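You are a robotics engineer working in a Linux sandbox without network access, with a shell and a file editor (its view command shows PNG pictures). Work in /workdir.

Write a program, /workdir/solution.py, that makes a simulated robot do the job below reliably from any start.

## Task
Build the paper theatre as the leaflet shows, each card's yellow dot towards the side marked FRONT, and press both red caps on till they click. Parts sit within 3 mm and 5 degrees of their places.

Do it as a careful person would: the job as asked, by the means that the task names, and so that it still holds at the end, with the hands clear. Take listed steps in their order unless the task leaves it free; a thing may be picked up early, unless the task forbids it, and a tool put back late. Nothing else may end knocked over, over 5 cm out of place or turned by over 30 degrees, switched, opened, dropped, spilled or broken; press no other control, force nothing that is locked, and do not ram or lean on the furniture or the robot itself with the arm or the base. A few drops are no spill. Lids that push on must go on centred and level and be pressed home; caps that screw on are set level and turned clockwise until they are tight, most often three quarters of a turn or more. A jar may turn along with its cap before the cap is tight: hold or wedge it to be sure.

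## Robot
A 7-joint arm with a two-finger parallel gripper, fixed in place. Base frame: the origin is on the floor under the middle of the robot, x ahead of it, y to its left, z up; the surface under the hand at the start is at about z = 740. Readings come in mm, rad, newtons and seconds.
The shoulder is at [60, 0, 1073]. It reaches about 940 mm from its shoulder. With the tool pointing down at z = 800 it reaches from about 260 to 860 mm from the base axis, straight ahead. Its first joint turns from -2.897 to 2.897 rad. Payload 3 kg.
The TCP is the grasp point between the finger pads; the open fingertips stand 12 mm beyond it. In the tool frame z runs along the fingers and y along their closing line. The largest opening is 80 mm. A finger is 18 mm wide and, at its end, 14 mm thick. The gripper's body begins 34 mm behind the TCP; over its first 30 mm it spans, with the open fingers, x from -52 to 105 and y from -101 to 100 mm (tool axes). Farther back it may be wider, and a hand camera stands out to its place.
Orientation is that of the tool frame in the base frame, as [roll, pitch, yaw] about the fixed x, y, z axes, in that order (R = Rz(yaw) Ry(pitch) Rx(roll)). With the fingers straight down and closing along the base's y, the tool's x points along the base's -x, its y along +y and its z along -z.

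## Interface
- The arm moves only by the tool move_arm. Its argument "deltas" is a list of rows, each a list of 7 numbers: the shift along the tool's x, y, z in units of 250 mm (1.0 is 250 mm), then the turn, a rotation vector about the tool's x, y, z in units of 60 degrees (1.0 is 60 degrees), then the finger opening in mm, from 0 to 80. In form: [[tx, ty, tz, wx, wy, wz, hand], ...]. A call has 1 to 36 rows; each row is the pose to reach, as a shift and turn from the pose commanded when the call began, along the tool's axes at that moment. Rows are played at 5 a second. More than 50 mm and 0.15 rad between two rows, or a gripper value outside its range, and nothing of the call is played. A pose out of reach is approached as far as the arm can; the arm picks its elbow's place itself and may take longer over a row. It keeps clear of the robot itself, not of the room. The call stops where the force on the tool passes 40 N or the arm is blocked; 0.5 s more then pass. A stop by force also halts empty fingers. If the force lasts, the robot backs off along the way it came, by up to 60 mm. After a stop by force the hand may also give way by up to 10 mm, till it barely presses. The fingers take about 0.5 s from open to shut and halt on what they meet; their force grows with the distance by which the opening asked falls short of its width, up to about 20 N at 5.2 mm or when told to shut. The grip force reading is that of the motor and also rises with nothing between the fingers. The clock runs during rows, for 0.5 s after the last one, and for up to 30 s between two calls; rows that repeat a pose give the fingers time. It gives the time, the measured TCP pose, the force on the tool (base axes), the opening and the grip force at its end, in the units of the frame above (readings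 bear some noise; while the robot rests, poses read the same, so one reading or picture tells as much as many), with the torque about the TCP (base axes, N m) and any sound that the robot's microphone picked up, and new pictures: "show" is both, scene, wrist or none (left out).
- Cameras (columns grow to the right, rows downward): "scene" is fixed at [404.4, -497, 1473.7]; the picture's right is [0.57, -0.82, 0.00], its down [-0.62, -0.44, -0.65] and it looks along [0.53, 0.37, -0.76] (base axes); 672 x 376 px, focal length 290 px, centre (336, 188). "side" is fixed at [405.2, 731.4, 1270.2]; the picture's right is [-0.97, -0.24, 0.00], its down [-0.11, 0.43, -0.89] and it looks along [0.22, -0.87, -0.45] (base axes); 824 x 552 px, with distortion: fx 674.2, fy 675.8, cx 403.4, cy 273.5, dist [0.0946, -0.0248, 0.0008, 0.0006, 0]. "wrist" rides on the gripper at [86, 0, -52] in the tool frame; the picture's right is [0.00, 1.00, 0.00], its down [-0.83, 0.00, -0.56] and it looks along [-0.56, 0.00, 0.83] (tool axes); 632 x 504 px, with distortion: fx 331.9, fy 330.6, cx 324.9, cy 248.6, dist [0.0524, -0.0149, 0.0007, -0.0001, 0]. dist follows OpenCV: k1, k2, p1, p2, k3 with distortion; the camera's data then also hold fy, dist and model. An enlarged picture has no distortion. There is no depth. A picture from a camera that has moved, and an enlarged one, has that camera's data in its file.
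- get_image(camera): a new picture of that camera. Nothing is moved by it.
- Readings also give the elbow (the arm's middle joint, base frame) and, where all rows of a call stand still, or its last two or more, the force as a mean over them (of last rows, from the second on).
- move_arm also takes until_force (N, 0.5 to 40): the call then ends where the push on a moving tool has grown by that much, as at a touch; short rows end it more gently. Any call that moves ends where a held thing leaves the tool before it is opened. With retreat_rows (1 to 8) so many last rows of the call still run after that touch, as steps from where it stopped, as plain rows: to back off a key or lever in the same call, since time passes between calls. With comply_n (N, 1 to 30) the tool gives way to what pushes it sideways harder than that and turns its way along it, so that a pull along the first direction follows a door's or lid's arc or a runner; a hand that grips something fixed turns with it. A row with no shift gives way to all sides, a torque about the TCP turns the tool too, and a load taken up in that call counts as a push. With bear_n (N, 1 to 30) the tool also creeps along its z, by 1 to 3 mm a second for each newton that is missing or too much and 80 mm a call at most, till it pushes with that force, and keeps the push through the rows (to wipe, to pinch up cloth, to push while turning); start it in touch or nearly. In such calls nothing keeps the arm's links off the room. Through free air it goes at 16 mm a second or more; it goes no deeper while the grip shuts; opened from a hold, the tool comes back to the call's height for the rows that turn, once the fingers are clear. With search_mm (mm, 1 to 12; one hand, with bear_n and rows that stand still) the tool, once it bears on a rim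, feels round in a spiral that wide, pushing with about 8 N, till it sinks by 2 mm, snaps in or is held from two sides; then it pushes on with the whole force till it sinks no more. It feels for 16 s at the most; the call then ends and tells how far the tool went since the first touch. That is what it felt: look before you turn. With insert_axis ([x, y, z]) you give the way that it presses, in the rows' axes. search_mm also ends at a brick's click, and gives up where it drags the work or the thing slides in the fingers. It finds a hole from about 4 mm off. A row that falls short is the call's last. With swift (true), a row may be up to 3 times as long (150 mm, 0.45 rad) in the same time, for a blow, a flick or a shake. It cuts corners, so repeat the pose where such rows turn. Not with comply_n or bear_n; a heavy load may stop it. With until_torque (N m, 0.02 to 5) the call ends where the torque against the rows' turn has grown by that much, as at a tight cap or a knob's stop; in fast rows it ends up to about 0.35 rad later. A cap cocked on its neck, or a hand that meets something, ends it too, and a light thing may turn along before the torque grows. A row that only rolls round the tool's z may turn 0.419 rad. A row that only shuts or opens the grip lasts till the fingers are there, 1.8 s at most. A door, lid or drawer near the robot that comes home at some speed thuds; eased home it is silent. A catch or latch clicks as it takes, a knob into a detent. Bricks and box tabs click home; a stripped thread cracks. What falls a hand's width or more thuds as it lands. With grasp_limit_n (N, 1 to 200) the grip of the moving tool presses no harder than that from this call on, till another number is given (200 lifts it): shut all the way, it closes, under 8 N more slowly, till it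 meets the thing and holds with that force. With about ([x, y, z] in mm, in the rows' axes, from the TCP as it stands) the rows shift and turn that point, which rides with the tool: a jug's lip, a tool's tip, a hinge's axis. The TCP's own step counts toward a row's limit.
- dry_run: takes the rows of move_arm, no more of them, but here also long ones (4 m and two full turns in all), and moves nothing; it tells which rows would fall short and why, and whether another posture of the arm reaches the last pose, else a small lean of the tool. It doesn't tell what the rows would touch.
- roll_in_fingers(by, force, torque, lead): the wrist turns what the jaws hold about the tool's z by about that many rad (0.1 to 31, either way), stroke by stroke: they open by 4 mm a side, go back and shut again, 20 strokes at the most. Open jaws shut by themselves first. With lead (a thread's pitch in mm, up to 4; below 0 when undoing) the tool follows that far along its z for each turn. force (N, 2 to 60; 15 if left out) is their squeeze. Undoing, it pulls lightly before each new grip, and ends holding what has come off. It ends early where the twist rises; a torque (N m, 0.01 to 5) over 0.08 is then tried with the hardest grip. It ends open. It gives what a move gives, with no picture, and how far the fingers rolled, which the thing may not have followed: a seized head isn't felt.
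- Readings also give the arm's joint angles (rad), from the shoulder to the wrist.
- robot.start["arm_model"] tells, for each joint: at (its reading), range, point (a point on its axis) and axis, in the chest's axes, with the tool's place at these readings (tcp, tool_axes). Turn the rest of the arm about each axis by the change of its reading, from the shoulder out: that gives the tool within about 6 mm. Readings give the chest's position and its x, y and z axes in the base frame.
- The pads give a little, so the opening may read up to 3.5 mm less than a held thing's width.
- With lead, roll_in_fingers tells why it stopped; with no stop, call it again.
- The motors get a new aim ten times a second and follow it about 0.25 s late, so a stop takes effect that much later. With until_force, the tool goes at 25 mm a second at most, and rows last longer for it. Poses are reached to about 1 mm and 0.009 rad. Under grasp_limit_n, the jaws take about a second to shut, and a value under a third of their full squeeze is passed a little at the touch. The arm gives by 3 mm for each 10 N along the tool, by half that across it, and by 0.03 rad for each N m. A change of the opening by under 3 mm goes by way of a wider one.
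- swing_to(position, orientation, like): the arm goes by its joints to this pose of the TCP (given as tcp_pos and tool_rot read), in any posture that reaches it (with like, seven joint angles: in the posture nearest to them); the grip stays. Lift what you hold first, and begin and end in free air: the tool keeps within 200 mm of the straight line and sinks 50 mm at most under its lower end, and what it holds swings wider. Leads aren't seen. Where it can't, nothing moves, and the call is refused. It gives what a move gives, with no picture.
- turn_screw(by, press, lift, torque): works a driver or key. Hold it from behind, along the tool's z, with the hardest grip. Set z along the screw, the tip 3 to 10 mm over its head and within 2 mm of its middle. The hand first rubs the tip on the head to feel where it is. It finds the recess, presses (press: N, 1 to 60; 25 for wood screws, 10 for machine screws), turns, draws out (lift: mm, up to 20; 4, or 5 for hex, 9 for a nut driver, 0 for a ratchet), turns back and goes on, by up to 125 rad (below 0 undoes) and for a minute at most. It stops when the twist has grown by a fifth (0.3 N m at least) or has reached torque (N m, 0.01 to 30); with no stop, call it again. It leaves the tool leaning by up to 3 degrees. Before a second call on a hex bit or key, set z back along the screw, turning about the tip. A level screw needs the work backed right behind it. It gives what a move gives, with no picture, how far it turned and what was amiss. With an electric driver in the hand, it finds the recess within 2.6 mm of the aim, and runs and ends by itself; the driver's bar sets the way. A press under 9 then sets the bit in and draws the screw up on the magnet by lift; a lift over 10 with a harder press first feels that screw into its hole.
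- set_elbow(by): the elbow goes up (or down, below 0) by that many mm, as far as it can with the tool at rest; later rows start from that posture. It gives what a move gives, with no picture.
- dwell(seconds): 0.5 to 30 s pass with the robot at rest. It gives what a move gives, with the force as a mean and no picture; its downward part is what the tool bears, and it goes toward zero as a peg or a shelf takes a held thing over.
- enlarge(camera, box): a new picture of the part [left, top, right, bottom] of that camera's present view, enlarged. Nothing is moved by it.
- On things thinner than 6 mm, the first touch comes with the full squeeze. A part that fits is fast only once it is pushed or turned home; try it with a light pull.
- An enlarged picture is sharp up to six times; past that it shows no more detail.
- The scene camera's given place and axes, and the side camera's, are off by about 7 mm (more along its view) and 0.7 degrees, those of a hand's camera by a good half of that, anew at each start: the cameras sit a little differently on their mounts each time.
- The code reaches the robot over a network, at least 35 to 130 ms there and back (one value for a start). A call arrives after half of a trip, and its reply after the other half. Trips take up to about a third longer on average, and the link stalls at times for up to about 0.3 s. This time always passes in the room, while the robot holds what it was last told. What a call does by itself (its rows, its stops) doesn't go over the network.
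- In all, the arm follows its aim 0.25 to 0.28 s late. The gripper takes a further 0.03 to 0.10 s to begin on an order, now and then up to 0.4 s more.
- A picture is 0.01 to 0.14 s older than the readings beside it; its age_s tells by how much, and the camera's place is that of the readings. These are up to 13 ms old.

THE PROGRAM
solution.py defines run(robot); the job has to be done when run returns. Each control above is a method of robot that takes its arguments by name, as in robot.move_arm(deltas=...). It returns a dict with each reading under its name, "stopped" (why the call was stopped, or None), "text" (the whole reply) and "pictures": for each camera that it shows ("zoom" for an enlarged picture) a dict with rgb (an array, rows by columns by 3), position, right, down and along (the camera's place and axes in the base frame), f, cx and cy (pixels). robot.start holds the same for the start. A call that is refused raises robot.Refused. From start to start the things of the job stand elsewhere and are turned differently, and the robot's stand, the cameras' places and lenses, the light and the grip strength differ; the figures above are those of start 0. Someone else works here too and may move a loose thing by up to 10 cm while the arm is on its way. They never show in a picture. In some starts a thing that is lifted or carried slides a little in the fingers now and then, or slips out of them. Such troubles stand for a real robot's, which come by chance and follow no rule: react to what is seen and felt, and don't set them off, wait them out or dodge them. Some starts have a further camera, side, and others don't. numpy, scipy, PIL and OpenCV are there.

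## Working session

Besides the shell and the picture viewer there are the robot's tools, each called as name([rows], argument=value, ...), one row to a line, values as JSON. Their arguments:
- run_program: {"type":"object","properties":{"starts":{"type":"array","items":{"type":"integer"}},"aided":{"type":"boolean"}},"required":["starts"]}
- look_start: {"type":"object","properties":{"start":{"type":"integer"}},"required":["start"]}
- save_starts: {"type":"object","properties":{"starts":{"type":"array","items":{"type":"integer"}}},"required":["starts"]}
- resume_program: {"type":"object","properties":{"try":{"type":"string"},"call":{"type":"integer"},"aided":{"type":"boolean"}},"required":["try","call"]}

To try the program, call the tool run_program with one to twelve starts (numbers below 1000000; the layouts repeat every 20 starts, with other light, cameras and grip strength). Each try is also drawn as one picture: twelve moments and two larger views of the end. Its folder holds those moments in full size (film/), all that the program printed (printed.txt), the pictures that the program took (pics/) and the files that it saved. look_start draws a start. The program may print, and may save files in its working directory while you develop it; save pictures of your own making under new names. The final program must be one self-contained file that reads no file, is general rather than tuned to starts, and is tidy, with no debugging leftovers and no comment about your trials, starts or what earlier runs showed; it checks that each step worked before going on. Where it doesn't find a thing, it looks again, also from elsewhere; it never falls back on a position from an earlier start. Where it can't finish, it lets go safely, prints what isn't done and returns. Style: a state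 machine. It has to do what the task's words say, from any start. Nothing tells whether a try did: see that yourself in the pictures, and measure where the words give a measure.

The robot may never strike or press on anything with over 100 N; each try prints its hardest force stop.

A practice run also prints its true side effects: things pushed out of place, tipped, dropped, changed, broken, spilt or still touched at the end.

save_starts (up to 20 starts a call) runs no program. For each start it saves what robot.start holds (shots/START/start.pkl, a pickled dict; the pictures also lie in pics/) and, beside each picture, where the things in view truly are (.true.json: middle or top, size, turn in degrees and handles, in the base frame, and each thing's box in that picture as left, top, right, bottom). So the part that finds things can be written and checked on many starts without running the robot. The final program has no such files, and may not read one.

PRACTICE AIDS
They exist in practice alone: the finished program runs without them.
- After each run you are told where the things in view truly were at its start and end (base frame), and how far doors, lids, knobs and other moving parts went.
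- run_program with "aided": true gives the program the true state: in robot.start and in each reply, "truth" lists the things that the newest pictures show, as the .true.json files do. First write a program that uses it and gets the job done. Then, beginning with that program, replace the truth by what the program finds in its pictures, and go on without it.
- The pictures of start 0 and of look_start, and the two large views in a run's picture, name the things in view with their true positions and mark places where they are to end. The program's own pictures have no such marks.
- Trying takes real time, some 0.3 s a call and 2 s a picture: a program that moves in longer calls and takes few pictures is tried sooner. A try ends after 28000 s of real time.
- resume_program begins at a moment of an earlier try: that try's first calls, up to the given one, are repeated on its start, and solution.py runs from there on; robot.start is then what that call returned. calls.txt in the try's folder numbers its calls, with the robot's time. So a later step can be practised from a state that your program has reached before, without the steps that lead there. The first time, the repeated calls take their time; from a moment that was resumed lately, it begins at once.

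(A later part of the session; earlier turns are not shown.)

```bash
cd /workdir; ls; ls dev; wc -l dev/core.py; sed -n 1,420p dev/core.py
```

```text
cal1.pkl
cal1.py
dev
lib.py
mont.py
pics
runs
shots
solution.py
start0
t1.py
t2.py
t3.py
t4.py
t5.py
t6.py
v0
v1
vis.py
cal.pkl
camtool.pkl
cards.py
collect_aided.py
core.py
ds.py
edges.py
geo.py
harness.py
ld.py
mk.py
roof.py
t_board.py
t_cal.py
t_cards.py
t_hold.py
t_pad.py
t_plan.py
t_roof.py
t_v.py
t_var.py
tl.py
view.py
968 dev/core.py
"""Builds the paper theatre: eight cards into their slots, the roof over the pins, a cap pressed on each pin.

Lengths are in mm. Poses are 4x4 matrices. The board's frame has its origin on the board under the middle of
the case, u (x) away from the side marked FRONT, v (y) to the left and z up. A part's origin is under its middle.
"""
import itertools
from collections import namedtuple

import cv2
import numpy as np
from scipy.optimize import least_squares
from scipy.spatial.transform import Rotation

inv, norm, rad = np.linalg.inv, np.linalg.norm, np.radians

# ------------------------------------------------------------------------------------------------ the kit

BOARD_TOP = 749.0
BOARD = ((-110, -370, -9), (170, 370, 0))
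MAT = ((-98, -110, 0), (158, 110, 0))
CASE_HALF, WALL_IN, WALL_OUT, WALL_TOP, FLOOR = 58.0, 55.7, 66.0, 120.0, 14.0
TOOTH_IN, TOOTH_TOP, TOOTH_HALF, PITCH = 50.5, 118.9, 2.8, 13.0
PIN_V, PIN_TOP = 61.0, 137.0
CARD_HALF, CARD_TOP, TAB_TOP, DOT_HEIGHT = 55.0, 88.0, 104.0, 96.0
ROOF = ((-58, -70, 0), (58, 70, 6))
ROOF_WINDOW = ((12, 5, 0), (50, 47, 6))
ROOF_HANDLE = ((-7, -24, 6), (7, 24, 24))
CAP_PROFILE = [(9, 0), (9, 14), (8.3, 16.3), (6.4, 18.2), (3.4, 19.5)]

# The leaflet's order, from the back: name, place of the tab seen from the front, log colour relative to the wood.
CARDS = [("night sky", -27, (-1.64, -1.15, -0.39)), ("cloud", 27, (-0.91, -0.75, -0.44)),
         ("mountain", 0, (-1.77, -0.90, -0.67)), ("snow hill", -27, (-0.36, -0.22, 0.02)),
         ("cottage", 27, (-0.68, -1.48, -1.37)), ("fir tree", 0, (-1.55, -0.85, -1.05)),
         ("fence", -27, (-1.04, -1.23, -1.34)), ("window", 27, (-1.03, -1.23, -0.38))]
YELLOW = (-0.44, -0.48, -1.28)
GREEN, RED, WARM = np.array([(-1.0, 1, 0), (1, -1, 0), (1, 0, -1)])
LIGHT = np.ones(3) / 3


def block(u, v, half_u, half_v, top, bottom=0.0):
    return (u - half_u, v - half_v, bottom), (u + half_u, v + half_v, top)


CASE_SOLIDS = [block(0, 0, CASE_HALF, WALL_OUT, FLOOR - 0.5)] + [
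    block(0, side * (inner + WALL_OUT) / 2, CASE_HALF, (WALL_OUT - inner) / 2, top)
    for side in (1, -1) for inner, top in ((WALL_IN, WALL_TOP - 0.5), (TOOTH_IN, TOOTH_TOP - 3))]
ROOF_SOLIDS = [ROOF_HANDLE] + [block(*bar, 5.9, 0.1) for bar in (
    (54, 0, 4, 70), (0, 0, 12, 70), (-54, 0, 4, 70), (0, 58.5, 58, 11.5), (0, 0, 58, 5), (0, -58.5, 58, 11.5))]
PINS = [block(0, side * PIN_V, 6, 6, PIN_TOP) for side in (1, -1)]
PEGS = [block(90, v, 3, 3, 7) for v in (170, 235)]
HOLDERS = [(u, v) for u in (10, -75) for v in (-300, -165, 165, 300)]
LEAFLET = ((190, -300, 0), (400, 300, 280))
GROUND = block(0, 0, 2000, 2000, -1, -100)

# ------------------------------------------------------------------------------------------------ geometry


def pose(position=(0, 0, 0), turn=(0, 0, 0)):
    """A pose from a position and a rotation vector."""
    matrix = np.eye(4)
    matrix[:3, :3] = Rotation.from_rotvec(turn).as_matrix()
    matrix[:3, 3] = position
    return matrix


def shift(x=0.0, y=0.0, z=0.0):
    return pose((x, y, z))


def spin(angle):
    return pose(turn=(0, 0, angle))


def apply(matrix, points):
    return np.asarray(points, float) @ matrix[:3, :3].T + matrix[:3, 3]


def turn_of(matrix):
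    return Rotation.from_matrix(matrix[:3, :3]).as_rotvec()


def distance(one, other):
    return norm(one[:3, 3] - other[:3, 3])


def wrap(angle):
    return (angle + np.pi) % (2 * np.pi) - np.pi


def hand(position, heading=0.0, lean=0.0):
    """The tool pointing down, its camera looking along `heading`; a positive lean raises the camera (degrees)."""
    return shift(*position) @ spin(rad(heading)) @ pose(turn=(0, np.pi + rad(lean), 0))


def heading_of(tool):
    return np.arctan2(-tool[0, 1], tool[1, 1])


def grid(*axes):
    """All points with these coordinates; single numbers add no dimension."""
    return np.stack(np.meshgrid(*axes, indexing="ij"), -1).squeeze().astype(float)


def inside(points, box, margin=0.0):
    """Which points lie in the box, seen from above."""
    low, high = np.array(box, float)[:, :2]
    return ((points[..., :2] >= low - margin) & (points[..., :2] <= high + margin)).all(-1)


def clearance(points, boxes):
    """The least distance between the points and the boxes, negative where they overlap."""
    return min(np.maximum(low - points, points - high).max(1).min() for low, high in np.array(boxes, float))


def hidden(points, eye, blocks):
    """Which points have one of the (pose, box) blocks between them and the eye."""
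    result = np.zeros(len(points), bool)
    for frame, box in blocks:
        start = apply(inv(frame), points)
        ray = apply(inv(frame), eye) - start
        ray[np.abs(ray) < 1e-9] = 1e-9
        cuts = (np.array(box, float)[:, None] - start) / ray
        enter, leave = cuts.min(0).max(1), cuts.max(0).min(1)
        result |= (leave > np.maximum(enter, 0) + 0.6 / norm(ray, axis=1)) & (enter < 1)
    return result

# ------------------------------------------------------------------------------------------------ edge models
# An edge sample is four vectors: its place, its direction, its outward side and the colour drop that shows it.


def edge(start, end, outward, contrast, step):
    start, end = np.array(start, float), np.array(end, float)
    length = norm(end - start)
    count = max(1, int((length - 1.5) / step))
    places = (0.75 + (np.arange(count) + 0.5) * (length - 1.5) / count) / length
    return [[start + (end - start) * place, (end - start) / length, outward, contrast] for place in places]


def mirrored(samples, us=(1, -1)):
    """The samples together with their mirror images in the upright middle planes."""
    return np.concatenate([np.array(samples, float) * [flip, flip, flip, (1, 1, 1)]
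                           for flip in itertools.product(us, (1, -1), (1,))])


def outline(box, contrast, step):
    """The upper rim of a box."""
    (u0, v0, _), (u1, v1, z) = box
    return np.array(edge((u0, v0, z), (u1, v0, z), (0, -1, 0), contrast, step)
                    + edge((u0, v1, z), (u1, v1, z), (0, 1, 0), contrast, step)
                    + edge((u0, v0, z), (u0, v1, z), (-1, 0, 0), contrast, step)
                    + edge((u1, v0, z), (u1, v1, z), (1, 0, 0), contrast, step), float)


def case_edges():
    """The case's outline against the mat, and the lit tops of its walls and teeth."""
    on_mat, lit, end = -GREEN / 0.2, LIGHT / 0.15, CASE_HALF
    samples = edge((end, 0, FLOOR), (end, 48, FLOOR), (1, 0, 0), on_mat, 4)
    samples += edge((end, TOOTH_IN, 15), (end, TOOTH_IN, 114), (1, 0, 0), on_mat, 5)
    samples += edge((end, WALL_OUT, 15), (end, WALL_OUT, 114), (0, 1, 0), on_mat, 5)
    for contrast in (on_mat, lit):
        samples += edge((0, WALL_OUT, WALL_TOP), (end, WALL_OUT, WALL_TOP), (0, 1, 0), contrast, 3)
        samples += edge((end, WALL_IN, WALL_TOP), (end, WALL_OUT, WALL_TOP), (1, 0, 0), contrast, 2)
    for slot in (np.arange(4) + 0.5) * PITCH:
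        samples += edge((slot - 3, WALL_IN, WALL_TOP), (slot + 3, WALL_IN, WALL_TOP), (0, -1, 0), lit, 1.5)
        for side in (1, -1):
            u = slot + side * (PITCH / 2 - TOOTH_HALF)
            samples += edge((u, TOOTH_IN, TOOTH_TOP), (u, WALL_IN, TOOTH_TOP), (-side, 0, 0), lit, 1.5)
        u = slot + PITCH / 2 - TOOTH_HALF
        samples += edge((u, TOOTH_IN, TOOTH_TOP), (u + 2 * TOOTH_HALF, TOOTH_IN, TOOTH_TOP), (0, -1, 0), lit, 1.5)
    return mirrored(samples)


def pad_edges(gap):
    """The outline of the black finger pads, in the tool's frame."""
    inner, outer, dark = gap / 2 + 1, gap / 2 + 9.5, -LIGHT / 0.35
    return mirrored(edge((9, outer, -5), (9, outer, 8), (0, 1, 0), dark, 1)
                    + edge((9, inner, 9.45), (9, outer, 9.45), (0, 0, 1), dark, 1)
                    + edge((-9, inner, -5.65), (-9, outer - 1, -5.65), (0, 0, -1), dark, 1), us=(1,))


def roof_edges(eye):
    """The rims of the roof, its windows and its holes that show from `eye`; its walls are darker than its top."""
    lit = LIGHT / 0.07
    hole = [[(3.6 * cos, PIN_V + 3.6 * sin, 6), (-sin, cos, 0), (-cos, -sin, 0), lit]
            for cos, sin in ((np.cos(a), np.sin(a)) for a in rad(np.arange(-82.5, 90, 15)))]
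    upper = np.concatenate([outline(ROOF, lit, 5), mirrored(outline(ROOF_WINDOW, lit, 4) * [[1], [1], [-1], [1]])])
    wall_shows = ((eye - upper[:, 0]) * upper[:, 2]).sum(1) > 0
    upper[~wall_shows, 3] = 0
    lower = upper[wall_shows] * [(1, 1, 0), (1, 1, 1), (1, 1, 1), (0, 0, 0)]
    samples = np.concatenate([upper, lower, mirrored(hole)])
    return samples[~hidden(samples[:, 0], eye, [(np.eye(4), box) for box in ROOF_SOLIDS])]


def cap_edges(eye):
    """The outline of a cap as it shows from `eye`; its glossy dome need not look red."""
    points = np.array([(r * np.cos(a), r * np.sin(a), z) for r, z in CAP_PROFILE for a in rad(np.arange(0, 360, 6))])
    centre = np.array([0, 0, 10.0])
    local = (points - eye) @ np.linalg.svd([centre - eye])[2].T
    ring = points[cv2.convexHull(np.float32(local[:, 1:] / local[:, :1]), returnPoints=False).ravel()]
    samples = []
    for start, end in zip(ring, np.roll(ring, -1, 0)):
        outward = np.cross(end - start, start - eye)
        outward *= np.sign(outward @ (start - centre)) / norm(outward)
        samples += edge(start, end, outward, RED / 0.2 * (start[2] < 15), 1)
    return np.array(samples, float)


BOARD_EDGES = np.concatenate([outline(MAT, GREEN / 0.2, 8), outline(BOARD, WARM / 0.2, 14)])
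CASE_EDGES = case_edges()
ALL_EDGES = np.concatenate([BOARD_EDGES, CASE_EDGES])

# ------------------------------------------------------------------------------------------------ pictures


class View:
    """One picture, in log colours, with its camera and the (pose, box) blocks known to stand in its way."""

    def __init__(self, picture):
        self.rgb = picture["rgb"].astype(np.float32)
        self.image = np.log(self.rgb + 6)
        axes = np.array([picture["right"], picture["down"], picture["along"]], float).T
        self.camera = pose(picture["position"], Rotation.from_matrix(axes).as_rotvec())
        self.focal = np.array([picture["f"], picture.get("fy", picture["f"])])
        self.centre = np.array([picture["cx"], picture["cy"]]) - 0.5
        self.lens = np.zeros(5) if picture.get("dist") is None else np.array(picture["dist"], float)
        self.blocks, self.tool, self.gap = [], None, None

    def eye(self, frame):
        """Where the camera is in that frame."""
        return apply(inv(frame), self.camera[:3, 3])

    def pixels(self, points, mount=np.eye(4)):
        """Pixel places of points; those behind the camera or far outside its field land off the picture."""
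        local = apply(inv(self.camera @ mount), points)
        depth = np.maximum(local[..., 2], 1e-3)
        x, y = np.clip(local[..., 0] / depth, -1.6, 1.6), np.clip(local[..., 1] / depth, -1.6, 1.6)
        k1, k2, p1, p2, k3 = self.lens
        r = x * x + y * y
        gain = 1 + r * (k1 + r * (k2 + r * k3))
        bent = (x * gain + 2 * p1 * x * y + p2 * (r + 2 * x * x), y * gain + p1 * (r + 2 * y * y) + 2 * p2 * x * y)
        return np.stack(bent, -1) * self.focal + self.centre

    def colours(self, points):
        return read(self.image, self.pixels(points))


def read(image, pixels):
    """Colours at pixel places, NaN outside the picture."""
    flat = pixels.reshape(-1, 2).astype(np.float32)
    padded = np.resize(flat, (len(flat) // 1024 + 1, 1024, 2))
    values = cv2.remap(image, padded, None, cv2.INTER_LINEAR, borderValue=(np.nan,) * 3)
    return values.reshape(-1, 3)[:len(flat)].reshape(pixels.shape[:-1] + (3,))


def likeness(colours, colour, hue=0.15, shade=0.5):
    """1 for the given colour, falling off quickly with hue and slowly with brightness."""
    miss = colours - np.float32(colour)
    light = miss.mean(-1, keepdims=True)
    return np.nan_to_num(np.exp(-0.5 * (((miss - light) ** 2).sum(-1) / hue ** 2 + (light[..., 0] / shade) ** 2)))


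def match_on_plane(maps, templates, step, reach, yaws):
    """Best (score, row, column, yaw) of turned templates in level maps; templates(points) gives one per map."""
    ticks = np.arange(-(reach // step), reach // step + 1) * step
    best = (-np.inf,)
    for yaw in yaws:
        kernels = templates(apply(spin(-yaw), grid(ticks, ticks, 0)))
        score = sum(cv2.filter2D(np.float32(np.nan_to_num(image)), -1, np.float32(kernel), borderType=cv2.BORDER_CONSTANT)
                    for image, kernel in zip(maps, kernels))
        place = np.unravel_index(score.argmax(), score.shape)
        best = max(best, (score[place], *place, yaw))
    return best


def spot_board(view):
    """A score (about 1 when it is in view) and the rough pose of the wooden board with its green mat."""
    xs, ys = np.arange(-300, 1100, 5.0), np.arange(-1000, 1000, 5.0)
    cast = np.median((view.image - (view.image @ LIGHT)[..., None]).reshape(-1, 3), 0)
    colours = view.colours(grid(xs, ys, BOARD_TOP)) - cast
    maps = [np.clip((colours @ WARM - 0.15) / 0.25, 0, 1), np.clip((colours @ GREEN - 0.08) / 0.12, 0, 1)]
    middle = np.mean(MAT, 0)

    def templates(points):
        points = points + middle
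        mat, board = inside(points, MAT), inside(points, BOARD)
        regions = ((board & ~mat, inside(points, BOARD, 25) & ~board), (mat, inside(points, MAT, 25) & ~mat))
        return [plus / plus.sum() - minus / minus.sum() for plus, minus in regions]

    yaw = match_on_plane(maps, templates, 5.0, 430, rad(np.arange(0, 180, 3)))[3]
    score, row, column, yaw = match_on_plane(maps, templates, 5.0, 430, yaw + rad(np.arange(-2, 2.1, 0.5)))
    if np.cos(yaw - np.arctan2(ys[column], xs[row])) < 0:
        yaw -= np.pi
    return score, shift(xs[row], ys[column], BOARD_TOP) @ spin(yaw) @ shift(*-middle)


def edge_strength(drop, contrast):
    """A colour drop across an edge in units of the expected one; with no contrast given, any change counts."""
    return np.nan_to_num(np.where(contrast.any(-1), (drop * contrast).sum(-1), norm(drop, axis=-1) / 0.15))


Trace = namedtuple("Trace", "view places normals targets scales visible")


def trace_edges(view, mount, body, samples, reach, blocks):
    """Looks across each visible edge sample of a body for its colour drop within `reach` mm."""
    camera = view.camera @ mount
    pixels = view.pixels(apply(body, samples[:, 0]), mount)
    seen = (pixels > 6).all(1) & (pixels < np.array(view.rgb.shape[1::-1]) - 7).all(1)
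    seen &= ~hidden(apply(body, samples[:, 0]), camera[:3, 3], blocks)
    (places, along, outward, contrast), pixels = samples[seen].transpose(1, 0, 2), pixels[seen]
    if not seen.any():
        return Trace(view, places, pixels, np.zeros(0), np.zeros(0), 0)
    tangents, outs = (view.pixels(apply(body, places + 0.1 * way), mount) - pixels for way in (along, outward))
    tangents /= norm(tangents, axis=1, keepdims=True) + 1e-9
    normals = tangents[:, ::-1] * (1, -1)
    normals *= np.sign((outs * normals).sum(1, keepdims=True))
    scales = apply(inv(camera) @ body, places)[:, 2] / view.focal[0]
    span = max(2, int(reach / np.median(scales)))
    ticks = np.arange(-span - 3, span + 4.0)
    lines = pixels[:, None] + ticks[:, None] * normals[:, None]
    profile = np.mean([read(view.rgb, lines + k * tangents[:, None]) for k in (-1.5, -0.5, 0.5, 1.5)], 0)
    slope = cv2.GaussianBlur(np.nan_to_num(norm(np.gradient(profile, axis=1), axis=2)), (5, 1), 0.8)
    level = np.log(profile + 6)
    drop = edge_strength((level[:, :-6] + level[:, 1:-5] - level[:, 5:-1] - level[:, 6:]) / 2, contrast[:, None])
    before, middle, after = slope[:, 2:-4], slope[:, 3:-3], slope[:, 4:-2]
    valid = (middle >= before) & (middle > after) & (middle > 1.5) & (drop > 1)
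    score = valid * np.minimum(drop, 4) * np.sqrt(middle) * np.exp(-0.5 * (ticks[3:-3] / (0.8 * span)) ** 2)
    peaks = ticks[3:-3] + 0.5 * (before - after) / np.minimum(before - 2 * middle + after, -1e-6)
    targets = (pixels * normals).sum(1) + peaks[np.arange(len(peaks)), score.argmax(1)]
    found = score.max(1) > 0
    return Trace(view, places[found], normals[found], targets[found], scales[found], len(places))


def fit_edges(views, body, stages, spread, solids=(), mount_spread=(0,) * 6):
    """Moves a body, and if allowed the camera on its mount, until its edges lie on those of the pictures.

    stages: (edge samples, search reach), coarse to fine. spread: how far each of the six freedoms may be off.
    The finger pads tie the mount down. Returns the body's pose, the mount's change and the share of edges that fit.
    """
    spread = np.array([*spread, *mount_spread], float)
    free = np.flatnonzero(spread)

    def poses(x):
        change = np.zeros(12)
        change[free] = x * spread[free]
        return body @ pose(change[:3], change[3:6]), pose(change[6:9], change[9:])

    def misses(x):
        placed, mount = poses(x)
        carried = [(placed, trace) for trace in traces] + [(trace.view.tool, trace) for trace in pads]
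        return np.concatenate([((t.view.pixels(apply(frame, t.places), mount) * t.normals).sum(1) - t.targets) * t.scales
                               for frame, t in carried])

    def costs(x):
        miss = misses(x)
        return np.concatenate([np.sign(miss) * np.sqrt(np.log1p((4 * miss / reach) ** 2)) * reach / 2, x])

    x = np.zeros(len(free))
    for samples, reach in stages:
        placed, mount = poses(x)
        own = [(placed, box) for box in solids]
        traces = [trace_edges(view, mount, placed, samples, reach, own + view.blocks) for view in views]
        pads = [trace_edges(view, mount, view.tool, pad_edges(view.gap), reach, [])
                for view in views if any(mount_spread) and reach < 3]
        x = least_squares(costs, x, max_nfev=15).x
    return *poses(x), (np.abs(misses(x)) < 0.5).sum() / max(30, sum(trace.visible for trace in traces + pads))


def fit_shape(view, edges_from, guesses, spread):
    """The best of several poses of a part, refined, and the share of its edges that fit."""
    middle = guesses[len(guesses) // 2]
    samples = edges_from(view.eye(middle))
    samples = samples[~hidden(apply(middle, samples[:, 0]), view.camera[:3, 3], view.blocks)]
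    pairs = samples[:, 0] + np.array([-1.0, 1.0])[:, None, None] * samples[:, 2]
    colours = view.colours(np.array([apply(guess, pairs) for guess in guesses]))
    best = guesses[np.tanh(edge_strength(colours[:, 0] - colours[:, 1], samples[:, 3]) / 2).sum(1).argmax()]
    samples = edges_from(view.eye(best))
    part, _, support = fit_edges([view], best, [(samples, 1.5), (samples, 1)], spread)
    return part, support


def rise(values, width):
    """How much higher the values are just after each place than just before it."""
    ticks = np.arange(-3 * width, 3 * width + 1)
    kernel = np.sign(ticks) * np.exp(-np.abs(ticks) / width)
    return np.nan_to_num(np.correlate(values, kernel / kernel.clip(0).sum(), "same"))


class Rim:
    """A card seen edge-on: a thin stripe, along which its corners show as steps of brightness."""

    def __init__(self, view, guess, wood, card, reach):
        self.guess, self.card, self.eye = guess, card, view.eye(guess)[1:]
        side = self.side = np.sign(self.eye[0] - card.tab)
        self.corners = np.array([(-side * CARD_HALF, CARD_TOP), (card.tab - side * 11, TAB_TOP),
                                 (card.tab + side * 11, TAB_TOP), (card.tab + side * 13, CARD_TOP),
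                                 (side * CARD_HALF, CARD_TOP), (side * CARD_HALF, 3.0)])
        known = self.bearing(self.corners)
        shown = slice(1, 6 if known[5] > known[4] else 5)
        self.angles = np.arange(known.min() - 0.15, known.max() + 0.2, 0.002)
        ranges = 1 / np.interp(self.angles, known[shown], 1 / norm(self.corners[shown] - self.eye, axis=1))
        across = np.arange(-reach - 2, reach + 2.1, 0.25)
        points = np.broadcast_arrays(across[:, None], self.eye[0] + side * ranges * np.sin(self.angles),
                                     self.eye[1] - ranges * np.cos(self.angles))
        colours = view.colours(apply(guess, np.stack(points, -1))) - wood
        middle = sum(colours[6 + k:len(across) - 10 + k] for k in range(5)) / 5
        apart = np.minimum(*(norm(middle - flank, axis=2) for flank in (colours[:-16], colours[16:])))
        stripes = np.nan_to_num(np.tanh(apart / 0.3)) * likeness(middle, card.colour, 0.25, 1.0)
        strength = stripes[:, (self.angles > known[2]) & (self.angles < known[4])].mean(1)
        lines = np.arange(len(strength))
        near = np.abs(lines - np.convolve(strength, np.ones(5), "same").argmax()) <= 5
        line = round(np.average(lines, weights=near * (strength - strength.max() / 2).clip(1e-6)))
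        self.offset, self.strength = across[8 + line], strength[line]
        self.colours, self.stripe = middle[line], stripes[line]

    def bearing(self, points):
        return np.arctan2(self.side * (points[..., 0] - self.eye[0]), self.eye[1] - points[..., 1])

    def fit(self):
        """The card's pose, which may have sunk and swung in the fingers, and how well it explains the stripe."""
```

```bash
cd /workdir; sed -n 420,968p dev/core.py
```

```text
        """The card's pose, which may have sunk and swung in the fingers, and how well it explains the stripe."""
        slope = norm([rise(np.exp(channel), 1) for channel in self.colours.T], axis=0)
        peaks = 1 + np.flatnonzero((slope[1:-1] >= slope[:-2]) & (slope[1:-1] > slope[2:]))
        bumps = np.exp(-0.5 * ((self.angles[:, None] - self.angles[peaks]) / 0.005) ** 2)
        sharp = np.nan_to_num(np.tanh(slope / np.exp(self.colours @ LIGHT) / 0.2))
        brighter = np.tanh(rise(self.colours @ LIGHT, 2) / 0.15)
        begins = 1.5 * sharp * rise(self.stripe + likeness(self.colours, self.card.colour, 0.15, 1.0), 5)

        def cue(values, angle):
            return np.interp(angle, self.angles, (bumps * values[peaks].clip(0)).max(1, initial=0))

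        slide, drop, swing = np.meshgrid(np.arange(-3, 3.1, 0.25), np.arange(-4, 11, 0.25),
                                         rad(np.arange(-12, 12.1, 0.2)), indexing="ij")
        pivot = np.array([self.card.tab, TAB_TOP - 4])
        far, tab_far, tab_near, base, top, bottom = (self.bearing(pivot + np.stack(
            [v * np.cos(swing) - z * np.sin(swing) + slide, v * np.sin(swing) + z * np.cos(swing) - drop], -1))
            for v, z in self.corners - pivot)
        score = (np.where(far < tab_far - 0.015, 0.5 * cue(begins, far), 0.3) + 0.7 * cue(-brighter, tab_far)
                 + 0.5 * cue(brighter, tab_near) + 0.7 * cue(brighter, base)
                 + np.where(bottom > top + 0.015, cue(-brighter, top), 0.5) + cue(-begins, np.maximum(top, bottom)))
        belief = score - 0.1 * slide ** 2 + 0.4 * np.exp(-0.5 * ((drop / 1.5) ** 2 + (swing / rad(1)) ** 2))
        weights = np.exp((belief - belief.max()) / 0.05)
        slide, drop, swing, score = (np.average(values, weights=weights) for values in (slide, drop, swing, score))
        placed = shift(self.offset, pivot[0] + slide, pivot[1] - drop) @ pose(turn=(swing, 0, 0)) @ shift(0, *-pivot)
        return self.guess @ placed, score

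# ------------------------------------------------------------------------------------------------ the parts
# Each part can be found on the board, looked at from just over it, measured in the fingers and checked in its seat.
# These four give its pose in the base frame, or None.


Grip = namedtuple("Grip", "tool width cost")
LEANS = range(-32, 33, 4)


def grip_at(point, tip_height, heading, lean):
    """The tool's pose with its axis through `point` and the lowest corner of its fingertips at `tip_height`."""
    depth = (point[2] - tip_height - 9 * abs(np.sin(rad(lean)))) / np.cos(rad(lean))
    return hand(point, heading, lean) @ shift(z=depth - 12)


class Card:
    mouth, pull, approach, room = WALL_TOP, 120, 28, 11
    solids = [block(0, 0, 2, CARD_HALF, CARD_TOP)]
    viewpoints = [hand((-90, v, 240)) for v in (-230, 230)] + [hand((-130, v, 230), 0, -8) for v in (-200, 0, 200)] + [
        hand((70, v, 280), 180) for v in (-230, 230)]

    def __init__(self, slot, name, tab, colour):
        self.name, self.tab, self.colour = name + " card", tab, colour
        self.seats = [shift((3.5 - slot) * PITCH, 0, FLOOR)]

    def grips(self):
        """By the tab, best with the camera at the tab's end of the card, from where it sees the lower corner."""
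        return [Grip(grip_at((0, self.tab, 98), CARD_TOP + 2.3, heading, lean), 2,
                     40 * (heading * self.tab > 0) + 0.3 * abs(lean)) for heading in (90, -90) for lean in LEANS]

    def obstacles(self, board):
        return CASE_SOLIDS + PINS + [block(u, v, 6, CARD_HALF, TAB_TOP) for u, v in HOLDERS], [GROUND]

    def find(self, view, board, wood):
        """Finds the card standing with its yellow dot towards the camera."""
        places = grid(np.arange(-110, 170.0), np.arange(-370, 370.0), DOT_HEIGHT)
        yellow = likeness(view.colours(apply(board, places)) - wood, YELLOW, 0.25, 0.7)
        dots = places[yellow > 0.4]
        facing = np.sign(dots[:, :1, None] - view.eye(board)[0])

        def share(spots):
            points = dots[:, None] + [(0, 0, z - DOT_HEIGHT) for _, z in spots] + facing * [(0, v, 0) for v, _ in spots]
            return likeness(view.colours(apply(board, points)) - wood, self.colour, 0.15, 0.7).mean(1)

        if not len(dots):
            return None
        tab = share([(v, z) for v in (-7, 7) for z in (91, 96, 101)] + [(0, 90), (0, 102)])
        bar = share([(v - self.tab, 84.5) for v in range(-45, 46, 6)])
        scores = np.minimum(tab, bar) - 0.5 * share([(v, 98) for v in (-22, -18, 18, 22)])
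        best = scores.argmax()
        if scores[best] < 0.45:
            return None
        weights = yellow * (norm(places - dots[best], axis=2) < 6)
        u, v, _ = (places * weights[..., None]).sum((0, 1)) / weights.sum()
        return board @ shift(u, v) @ spin(np.pi * (facing[best, 0, 0] < 0)) @ shift(1, -self.tab)

    def confirm(self, view, board, wood, guess):
        rim = Rim(view, guess, wood, self, 5)
        return guess @ shift(rim.offset) if rim.strength > 0.25 else None

    def measure(self, view, wood, guess):
        card, score = Rim(view, guess, wood, self, 2).fit()
        return card if score > 2.2 else None

    def check(self, view, board, wood):
        return self.find(view, board @ shift(z=FLOOR), wood)


class Roof:
    name, mouth, pull, approach, room = "roof", PIN_TOP, 40, 45, 11
    solids = [ROOF]
    seats = [shift(z=WALL_TOP), shift(z=WALL_TOP) @ spin(np.pi)]
    viewpoints = [hand((u, v, z)) for u, z in ((60, 220), (-60, 280)) for v in (-200, 200, -330, 330)]

    def grips(self):
        """By the handle, best by its ends."""
        return [Grip(grip_at((0, 0, 17), 8, heading, lean), 14 if heading % 180 else 48,
                     15 * bool(heading % 180) + abs(lean)) for heading in (0, 90, 180, 270) for lean in LEANS]

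    def obstacles(self, board):
        return CASE_SOLIDS + PINS + [block(u, v, 10, 30, 13) for u, v in HOLDERS], [GROUND]

    def find(self, view, board, wood):
        us, vs = np.arange(-200, 260, 2.0), np.arange(-480, 480, 2.0)
        maps = [np.tanh(slope / 0.06) for slope in np.gradient(view.colours(apply(board, grid(us, vs, 6))) @ LIGHT)]

        def templates(points):
            return np.gradient(1.0 * (inside(points, ROOF) & ~inside(np.abs(points), ROOF_WINDOW)))

        _, row, column, yaw = match_on_plane(maps, templates, 2.0, 94, rad(np.arange(-90, 90, 2.5)))
        return self.confirm(view, board, wood, board @ shift(us[row], vs[column]) @ spin(yaw))

    def confirm(self, view, board, wood, guess):
        steps = (-3, -1.5, 0, 1.5, 3)
        guesses = [guess @ shift(u, v) @ spin(rad(yaw)) for u in steps for v in steps for yaw in (-1, 0, 1)]
        roof, support = fit_shape(view, roof_edges, guesses, (3, 3, 0.5, 0.003, 0.003, 0.05))
        return roof if support > 0.45 else None

    def measure(self, view, wood, guess):
        guesses = [view.tool @ pose((x, 0, z), (0, rad(tilt), 0)) @ inv(view.tool) @ guess
                   for x in (-1.5, 0, 1.5) for z in range(-3, 10) for tilt in np.arange(-12, 12.1, 1.5)]
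        roof, support = fit_shape(view, roof_edges, guesses, (2, 2, 3, 0.03, 0.03, 0.02))
        return roof if support > 0.45 else None

    def check(self, view, board, wood):
        return self.confirm(view, board, wood, board @ self.seats[0])


class Cap:
    mouth, pull, approach, room = PIN_TOP, 40, 35, 7
    solids = [block(0, 0, 9, 9, 20)]
    viewpoints = [hand((u, v, z)) for u, z in ((60, 200), (-60, 280)) for v in (200, -200, 330, -330)]

    def __init__(self, name, side):
        self.name, self.others = name, []
        self.seats = [shift(0, side * PIN_V, WALL_TOP + ROOF[1][2]) @ spin(rad(yaw)) for yaw in range(0, 360, 30)]

    def grips(self):
        return [Grip(grip_at((0, 0, 12), 3.5, heading, lean), 18, abs(lean))
                for heading in range(0, 360, 15) for lean in LEANS]

    def obstacles(self, board):
        small = [block(*apply(inv(board), other[:3, 3])[:2], 9, 9, 20) for other in self.others]
        small += PEGS + [block(u, v, 10, 30, 13) for u, v in HOLDERS]
        small += [block(0, 0, 7, 24, WALL_TOP + 24), block(0, 0, 58, 70, WALL_TOP + 5), GROUND]
        return small + [block(0, side * PIN_V, 9, 9, WALL_TOP + 27) for side in (1, -1)], small

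    def find(self, view, board, wood):
        """Finds the upright caps on the board and picks the one nearest to the case."""
        places = grid(np.arange(-200, 260, 1.5), np.arange(-480, 480, 1.5), 10)
        red = np.nan_to_num((view.colours(apply(board, places)) - wood) @ RED) > 0.45
        red &= ~hidden(places.reshape(-1, 3), view.eye(board), [(np.eye(4), block(0, 0, 62, 74, 150))]).reshape(red.shape)
        _, _, stats, centres = cv2.connectedComponentsWithStats(red.astype(np.uint8))
        caps = [self.confirm(view, board, wood, board @ shift(*places[0, 0, :2] + 1.5 * centre[::-1]))
                for centre, area in zip(centres, stats[:, cv2.CC_STAT_AREA] * 1.5 ** 2) if 180 < area < 1200]
        caps = sorted((cap for cap in caps if cap is not None), key=lambda cap: distance(cap, board))
        self.others = caps[1:]
        return caps[0] if caps else None

    def confirm(self, view, board, wood, guess):
        guesses = [guess @ shift(u, v) for u in range(-4, 5) for v in range(-4, 5)]
        cap, support = fit_shape(view, cap_edges, guesses, (3, 3, 0, 0, 0, 0))
        return cap if support > 0.55 else None

    def measure(self, view, wood, guess):
        guesses = [guess @ shift(z=-drop) for drop in np.arange(-4, 9, 0.5)]
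        cap, support = fit_shape(view, cap_edges, guesses, (0.15, 0.15, 3, 0, 0, 0))
        return cap if support > 0.3 else None

    def check(self, view, board, wood):
        return self.confirm(view, board, wood, board @ self.seats[0])

# ------------------------------------------------------------------------------------------------ the arm


class Setback(Exception):
    """A step did not work out."""


class Arm:
    """Straight moves of the tool. `tool` is its pose as read, `aim` the pose that the motors were last told."""

    REACH = 703.0
    BODY = np.concatenate([grid(np.linspace(-52, 105, 17), np.linspace(-101, 101, 22), (-34, -64)).reshape(-1, 3),
                           grid((-65, 0, 65), (-65, 0, 65), (-120, -170, -220)).reshape(-1, 3)])

    def __init__(self, robot):
        self.robot = robot
        self.shoulder = np.array(robot.start["chest position"], float) + (60, 0, 0)
        self.opening, self.sounds = 80.0, ""
        self.note(robot.start)
        self.aim, self.doubt = self.tool, 1.0

    def note(self, reply):
        self.reply, self.gap = reply, reply["finger_gap"]
        self.tool = pose(reply["tcp_pos"], Rotation.from_euler("xyz", reply["tool_rot"]).as_rotvec())
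        self.sounds += " ".join(line for line in reply["text"].splitlines() if "heard" in line)

    def stretch(self, tool):
        """How far the wrist has to be from the shoulder for this tool pose."""
        way = apply(tool, (0, 0, -207)) - self.shoulder
        along = way @ tool[:3, 2]
        return np.hypot(along, np.sqrt(way @ way - along ** 2) - 88)

    def twist(self, tool):
        """How far the last joint is from the middle of its range for this tool pose."""
        return wrap(heading_of(tool) - np.arctan2(tool[1, 3], tool[0, 3]) - rad(47))

    def reaches(self, tool):
        return self.stretch(tool) < self.REACH and abs(self.twist(tool)) < rad(172)

    def drawn_in(self, tool):
        """The pose, drawn towards the shoulder as far as it takes to reach it with ease."""
        way = (self.shoulder - tool[:3, 3]) * (1, 1, 0)
        for part in np.arange(0, 0.6, 0.01):
            if self.stretch(shift(*way * part) @ tool) < self.REACH - 10:
                break
        return shift(*way * part) @ tool

    def steps(self, start, goal, step):
        """Poses on the straight way to the goal, turning the way round that the last joint allows."""
        swing = self.twist(goal) - self.twist(start)
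        swing += wrap(heading_of(goal) - heading_of(start) - swing)
        tilt = turn_of(inv(spin(swing) @ start) @ goal)
        way = goal[:3, 3] - start[:3, 3]
        count = int(max(norm(way) / step, (abs(swing) + norm(tilt)) / min(0.13, step / 150))) + 1
        for part in np.arange(1, count + 1) / count:
            tool = spin(swing * part) @ start @ pose(turn=tilt * part)
            tool[:3, 3] = start[:3, 3] + way * part
            yield tool

    def go(self, *goals, step=35.0, rest=0, **options):
        """Moves through the goals, `step` mm a row. False if the move was stopped."""
        path = [self.aim]
        for goal in goals:
            path += self.steps(path[-1], goal, step)
        path = path[1:] + path[-1:] * rest
        while path:
            moves = itertools.takewhile(lambda move: norm(turn_of(move)) < 2.8, (inv(self.aim) @ tool for tool in path[:36]))
            rows = [[*(move[:3, 3] / 250).tolist(), *(turn_of(move) / rad(60)).tolist(), self.opening] for move in moves]
            self.note(self.robot.move_arm(deltas=rows, **options))
            self.aim, path = path[len(rows) - 1], path[len(rows):]
            if self.reply["stopped"] or distance(self.aim, self.tool) > 8:
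                self.aim, self.doubt = self.tool, 4.0
                return False
        if goals:
            self.track(0.15 + 0.02 * step)
        return True

    def track(self, variance):
        """Draws the aim towards the reading, which scatters about it with this variance."""
        gain = self.doubt / (self.doubt + variance)
        miss = inv(self.aim) @ self.tool
        self.aim = self.aim @ pose(miss[:3, 3] * gain, turn_of(miss) * gain)
        self.doubt = self.doubt * (1 - gain) + 0.01

    def move(self, *goals, **options):
        """A move that is expected to meet nothing."""
        if not self.go(*goals, **options):
            raise Setback(f"the arm was stopped: {self.reply['stopped'] or 'it fell short'}")

    def set_fingers(self, opening):
        self.opening = float(opening)
        self.go(rest=3)

# ------------------------------------------------------------------------------------------------ the job


class Builder:
    """The state machine: each state is a method that returns the next one."""

    CLEAR = 165.0
    OVERVIEW = hand((-30, 0, 290), 0, 10)
    SIDE_VIEWS = [hand((-90, 230, 240)), hand((0, 0, 230), 90, 10), hand((0, 0, 230), -90, 10), hand((-90, -230, 240))]
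    CHECKPOINTS = [hand((-50, 0, 230), 0, 5), hand((-80, 0, 260))]

    def __init__(self, robot):
        self.robot, self.arm = robot, Arm(robot)
        self.todo = [Card(slot, *card) for slot, card in enumerate(CARDS)] + [Roof(), Cap("left cap", 1), Cap("right cap", -1)]
        self.done = []
        self.mount = inv(self.arm.tool) @ View(robot.start["pictures"]["wrist"]).camera
        self.board = shift(z=BOARD_TOP)
        self.wood = None    # the board's log colour, known once the camera is calibrated
        self.origin = None  # the part's pose on the board, where it was found
        self.held = None    # the part's pose in the tool's frame, while it is held
        self.grip = self.seat = None
        self.setbacks = 0

    @property
    def part(self):
        return self.todo[0]

    def run(self):
        state = self.find_board
        while state:
            try:
                state = state()
            except (Setback, self.robot.Refused) as reason:
                state = self.give_up if state == self.give_up else self.retry(self.find_board, reason)
                if self.setbacks > 12:
                    break
        print("not done: " + ", ".join(part.name for part in self.todo) if self.todo else "the theatre is built")

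    def retry(self, state, reason):
        print(f"{self.part.name if self.todo else 'end'}: {reason}")
        self.setbacks += 1
        return state if self.setbacks <= 8 else self.give_up

    # ---- shared steps

    def holding(self):
        return self.held is not None and self.arm.gap > max(0.7, self.grip.width - 5)

    def travel(self, goal):
        """Goes up, across and down to a tool pose, with the hand and its load clear of all that is on the board."""
        def raised(tool):
            lowest = apply(tool, self.arm.BODY)[:, 2].min() - 20
            lowest = min(lowest, tool[2, 3] - 15, np.inf if self.held is None else (tool @ self.held)[2, 3])
            return self.arm.drawn_in(shift(z=max(0, self.board[2, 3] + self.CLEAR - lowest)) @ tool)

        self.arm.move(raised(self.arm.aim), raised(goal), goal)

    def snap(self):
        """A picture from the hand's camera."""
        self.arm.go(rest=1, show="wrist")
        view = View(self.arm.reply["pictures"]["wrist"])
        view.tool, view.gap = self.arm.tool, self.arm.gap
        view.camera = view.tool @ self.mount
        view.blocks = [(view.tool, block(0, side * (view.gap / 2 + 17), 9, 17, 11, -70)) for side in (1, -1)]
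        return view

    def look(self, viewpoint=None):
        """A picture, from where the hand is or from a viewpoint on the board, in which the board is located anew."""
        if viewpoint is not None:
            self.travel(self.arm.drawn_in(self.board @ viewpoint))
        view = self.snap()
        parts = [(self.board @ part.seats[0], part) for part in self.done]
        parts += [(view.tool @ self.held, self.part)] if self.holding() else []
        fingers = view.blocks
        view.blocks = fingers + [(frame, box) for frame, part in parts for box in part.solids]
        stages = [(ALL_EDGES, reach) for reach in (4, 2, 1)]
        board, _, support = fit_edges([view], self.board, stages, (5, 5, 3, 0.004, 0.004, 0.01), CASE_SOLIDS)
        if support < 0.25:
            raise Setback("the board is not where it was")
        self.board = board
        self.case = fit_edges([view], board, [(CASE_EDGES, 1)], (0.5, 0.5, 0, 0, 0, 0.005), CASE_SOLIDS)[0]
        view.blocks = fingers
        return view

    def plan(self, origin):
        """The grip and the seat that the arm reaches best, with the hand clear at both ends."""
        part = self.part
        for_body, for_fingers = part.obstacles(self.board)
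        to_seat = self.CLEAR - part.seats[0][2, 3]

        def cost(place, grip, lift):
            tool = place @ grip.tool
            if not all(self.arm.reaches(self.board @ shift(z=z) @ tool) for z in (0, lift)):
                return np.inf
            sweep = np.linspace(grip.width / 2, grip.width / 2 + part.room + 14, 8)
            fingers = grid((-9, -3, 3, 9), np.r_[sweep, -sweep], (12, 0, -15)).reshape(-1, 3)
            free = min(clearance(apply(tool, self.arm.BODY), for_body + [LEAFLET]) - 6,
                       clearance(apply(tool, fingers), for_fingers) - 1.5)
            return np.inf if free < -3 else 10 * max(0, -free) + 0.1 * abs(np.degrees(heading_of(tool)))

        best = (np.inf, None, None)
        for grip in sorted(part.grips(), key=lambda grip: grip.cost):
            pick = grip.cost + cost(origin, grip, part.pull) if grip.cost < best[0] else np.inf
            for seat in part.seats if pick < best[0] else ():
                best = min(best, (pick + cost(seat, grip, to_seat), grip, seat), key=lambda option: option[0])
        return best[1:]

    def over(self, place, height):
        """The tool pose that holds the part with its underside at this height over a place in the base frame."""
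        return place @ shift(z=height - (inv(self.board) @ place)[2, 3]) @ inv(self.held)

    def height(self):
        """How far the held part is over its seat."""
        return (inv(self.case @ self.seat) @ self.arm.tool @ self.held)[2, 3]

    def let_go(self):
        self.arm.set_fingers(self.grip.width + 14)
        self.held = None
        self.arm.move(shift(z=30) @ self.arm.aim, step=10)

    # ---- states

    def find_board(self):
        """Finds the board in the fixed camera's picture or by looking round, then from over it."""
        arm = self.arm
        self.travel(arm.drawn_in(shift(z=max(0, BOARD_TOP + 290 - arm.aim[2, 3])) @ arm.aim))
        score, board = spot_board(View(self.robot.get_image(camera="scene")["pictures"]["scene"]))
        for bearing in (0, 35, -35, 70, -70):
            if score > 0.8 and not self.setbacks % 3 == 2:
                break
            self.travel(spin(rad(bearing)) @ hand((420, 0, BOARD_TOP + 400)))
            score, board = max((score, board), spot_board(self.snap()), key=lambda found: found[0])
        self.travel(arm.drawn_in(board @ self.OVERVIEW))
        views = [self.snap()]
        score, self.board = spot_board(views[0])
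        if score < 0.6:
            raise Setback("the board was not found")
        stages = [(BOARD_EDGES, reach) for reach in (24, 16, 8, 4)] + [(ALL_EDGES, reach) for reach in (2.5, 1.5, 1)]
        if self.wood is None:
            return self.calibrate(views, stages)
        self.board = fit_edges(views, self.board, stages, (10, 10, 1, 0.002, 0.002, 0.03), CASE_SOLIDS)[0]
        return self.align if self.holding() else self.check

    def calibrate(self, views, stages):
        """Locates the board and the hand's camera together, from five sides."""
        for viewpoint in self.SIDE_VIEWS:
            self.travel(self.arm.drawn_in(self.board @ viewpoint))
            views.append(self.snap())
        self.board, change, support = fit_edges(views, self.board, stages, (10, 10, 1, 0.002, 0.002, 0.03), CASE_SOLIDS,
                                                (5, 5, 10, 0.01, 0.01, 0.01))
        if support < 0.35:
            raise Setback("the pictures of the board do not agree")
        self.mount = self.mount @ change
        places = grid(np.arange(-100, 170, 10), np.arange(-360, 370, 10), 0)
        colours = np.concatenate([view.colours(apply(self.board, places[~inside(places, MAT)])) for view in views])
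        self.wood = np.median(colours[colours[:, 0] > np.nanmedian(colours[:, 0])], 0)
        return self.search

    def search(self):
        """Looks for the next part from one viewpoint after another."""
        self.held = None
        self.arm.opening = 80.0
        for viewpoint in self.part.viewpoints:
            view = self.look(viewpoint)
            found = self.part.find(view, self.board, self.wood)
            if found is not None:
                self.origin = inv(self.board) @ found
                return self.pick
        self.setbacks += 3
        return self.retry(self.find_board, "not found")

    def pick(self):
        """Looks again from just over the part, goes down, grips it and draws it straight up."""
        arm, part = self.arm, self.part
        self.grip, self.seat = self.plan(self.origin)
        if self.grip is None:
            self.setbacks += 3
            return self.retry(self.search, "there is no way to grip it")
        arm.opening = float(self.grip.width + 2 * part.room)
        self.travel(self.board @ shift(z=part.approach) @ self.origin @ self.grip.tool)
        view = self.look()
        found = part.confirm(view, self.board, self.wood, self.board @ self.origin)
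        if found is None:
            return self.retry(self.search, "it is not where it was seen")
        self.origin = inv(self.board) @ found
        goal = found @ self.grip.tool
        if not (arm.go(shift(z=part.approach - 8) @ goal, shift(z=8) @ goal, step=4, until_force=5)
                and arm.go(goal, step=1.2, until_force=5)):
            arm.move(shift(z=part.approach) @ arm.aim, step=10)
            return self.retry(self.search, "the fingers met something on the way down")
        miss = (inv(arm.tool) @ goal)[:3, 3]
        self.held = shift(miss[0], 0, miss[2]) @ inv(self.grip.tool)
        arm.set_fingers(0)
        if not self.holding() or arm.gap > self.grip.width + 2:
            self.let_go()
            return self.retry(self.search, "the fingers did not close on it")
        return self.carry

    def carry(self):
        try:
            self.arm.move(shift(z=18) @ self.arm.aim, step=4)
            self.arm.move(self.board @ shift(z=self.part.pull) @ self.origin @ self.grip.tool, step=20)
            self.travel(self.over(self.case @ self.seat, self.CLEAR))
        except Setback:
            if self.holding():
                raise
        return self.align

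    def align(self):
        """Measures the part in the fingers and the case under it, until the one is over its seat in the other."""
        for attempt in range(6):
            if not self.holding():
                self.held = None
                return self.retry(self.check, "it has left the fingers")
            goal = self.over(self.case @ self.seat, self.part.mouth + 25 + 8 * (attempt // 2))
            self.arm.go(goal, step=6)
            view = self.look()
            measured = self.part.measure(view, self.wood, view.tool @ self.held) if self.holding() else None
            if measured is not None:
                self.held = inv(view.tool) @ measured
                if distance(goal, self.over(self.case @ self.seat, self.part.mouth + 25 + 8 * (attempt // 2))) < 3:
                    return self.insert
        return self.retry(self.align, "it could not be measured in the fingers")

    def insert(self):
        """Lowers the part, slowest where it enters, until it meets something; that has to be its seat."""
        arm, part, seat = self.arm, self.part, self.case @ self.seat
        bottom = self.seat[2, 3] - 5
        for height, step in ((part.mouth + 12, 3), (part.mouth + 3, 1), (max(bottom, part.mouth - 14), 1), (bottom, 3)):
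            if not arm.go(self.over(seat, height), step=step, until_force=5):
                break
        if self.holding() and self.height() < 2.5:
            return self.press if isinstance(part, Cap) else self.release
        short = self.height()
        arm.go(shift(z=part.mouth + 20 - self.seat[2, 3] - short) @ arm.aim, step=4)
        return self.retry(self.align, f"it stopped {short:.0f} mm short of its seat")

    def press(self):
        """Presses the held cap down, a little harder each time, until it clicks."""
        for _ in range(8):
            if "snap" in self.arm.sounds or self.arm.reply["ft_force"][2] > 16:
                break
            self.arm.go(shift(z=-1.2) @ self.arm.aim, step=0.6)
        if "snap" in self.arm.sounds:
            return self.release
        self.arm.go(shift(z=30) @ self.arm.aim, step=2)
        return self.retry(self.align, "it did not click")

    def release(self):
        self.let_go()
        return self.check

    def check(self):
        """Looks whether the part sits in its place; if not, it is searched for again."""
        self.arm.opening = 80.0
        for viewpoint in self.CHECKPOINTS:
            view = self.look(viewpoint)
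            seen = self.part.check(view, self.case, self.wood)
            if seen is not None and distance(seen, self.case @ self.part.seats[0]) < 3:
                self.done.append(self.todo.pop(0))
                self.setbacks, self.arm.sounds = 0, ""
                return self.search if self.todo else None
        return self.retry(self.search, "it is not in its place")

    def give_up(self):
        """Sets a held part down where it came from and leaves the hand clear."""
        self.setbacks += 1
        if self.holding():
            origin = self.board @ self.origin
            self.travel(self.over(origin, self.part.pull))
            self.arm.go(self.over(origin, -4), step=4, until_force=5)
            self.let_go()
        self.held = None
        self.travel(self.arm.drawn_in(shift(z=60) @ self.arm.aim))


def run(robot):
    Builder(robot).run()
```

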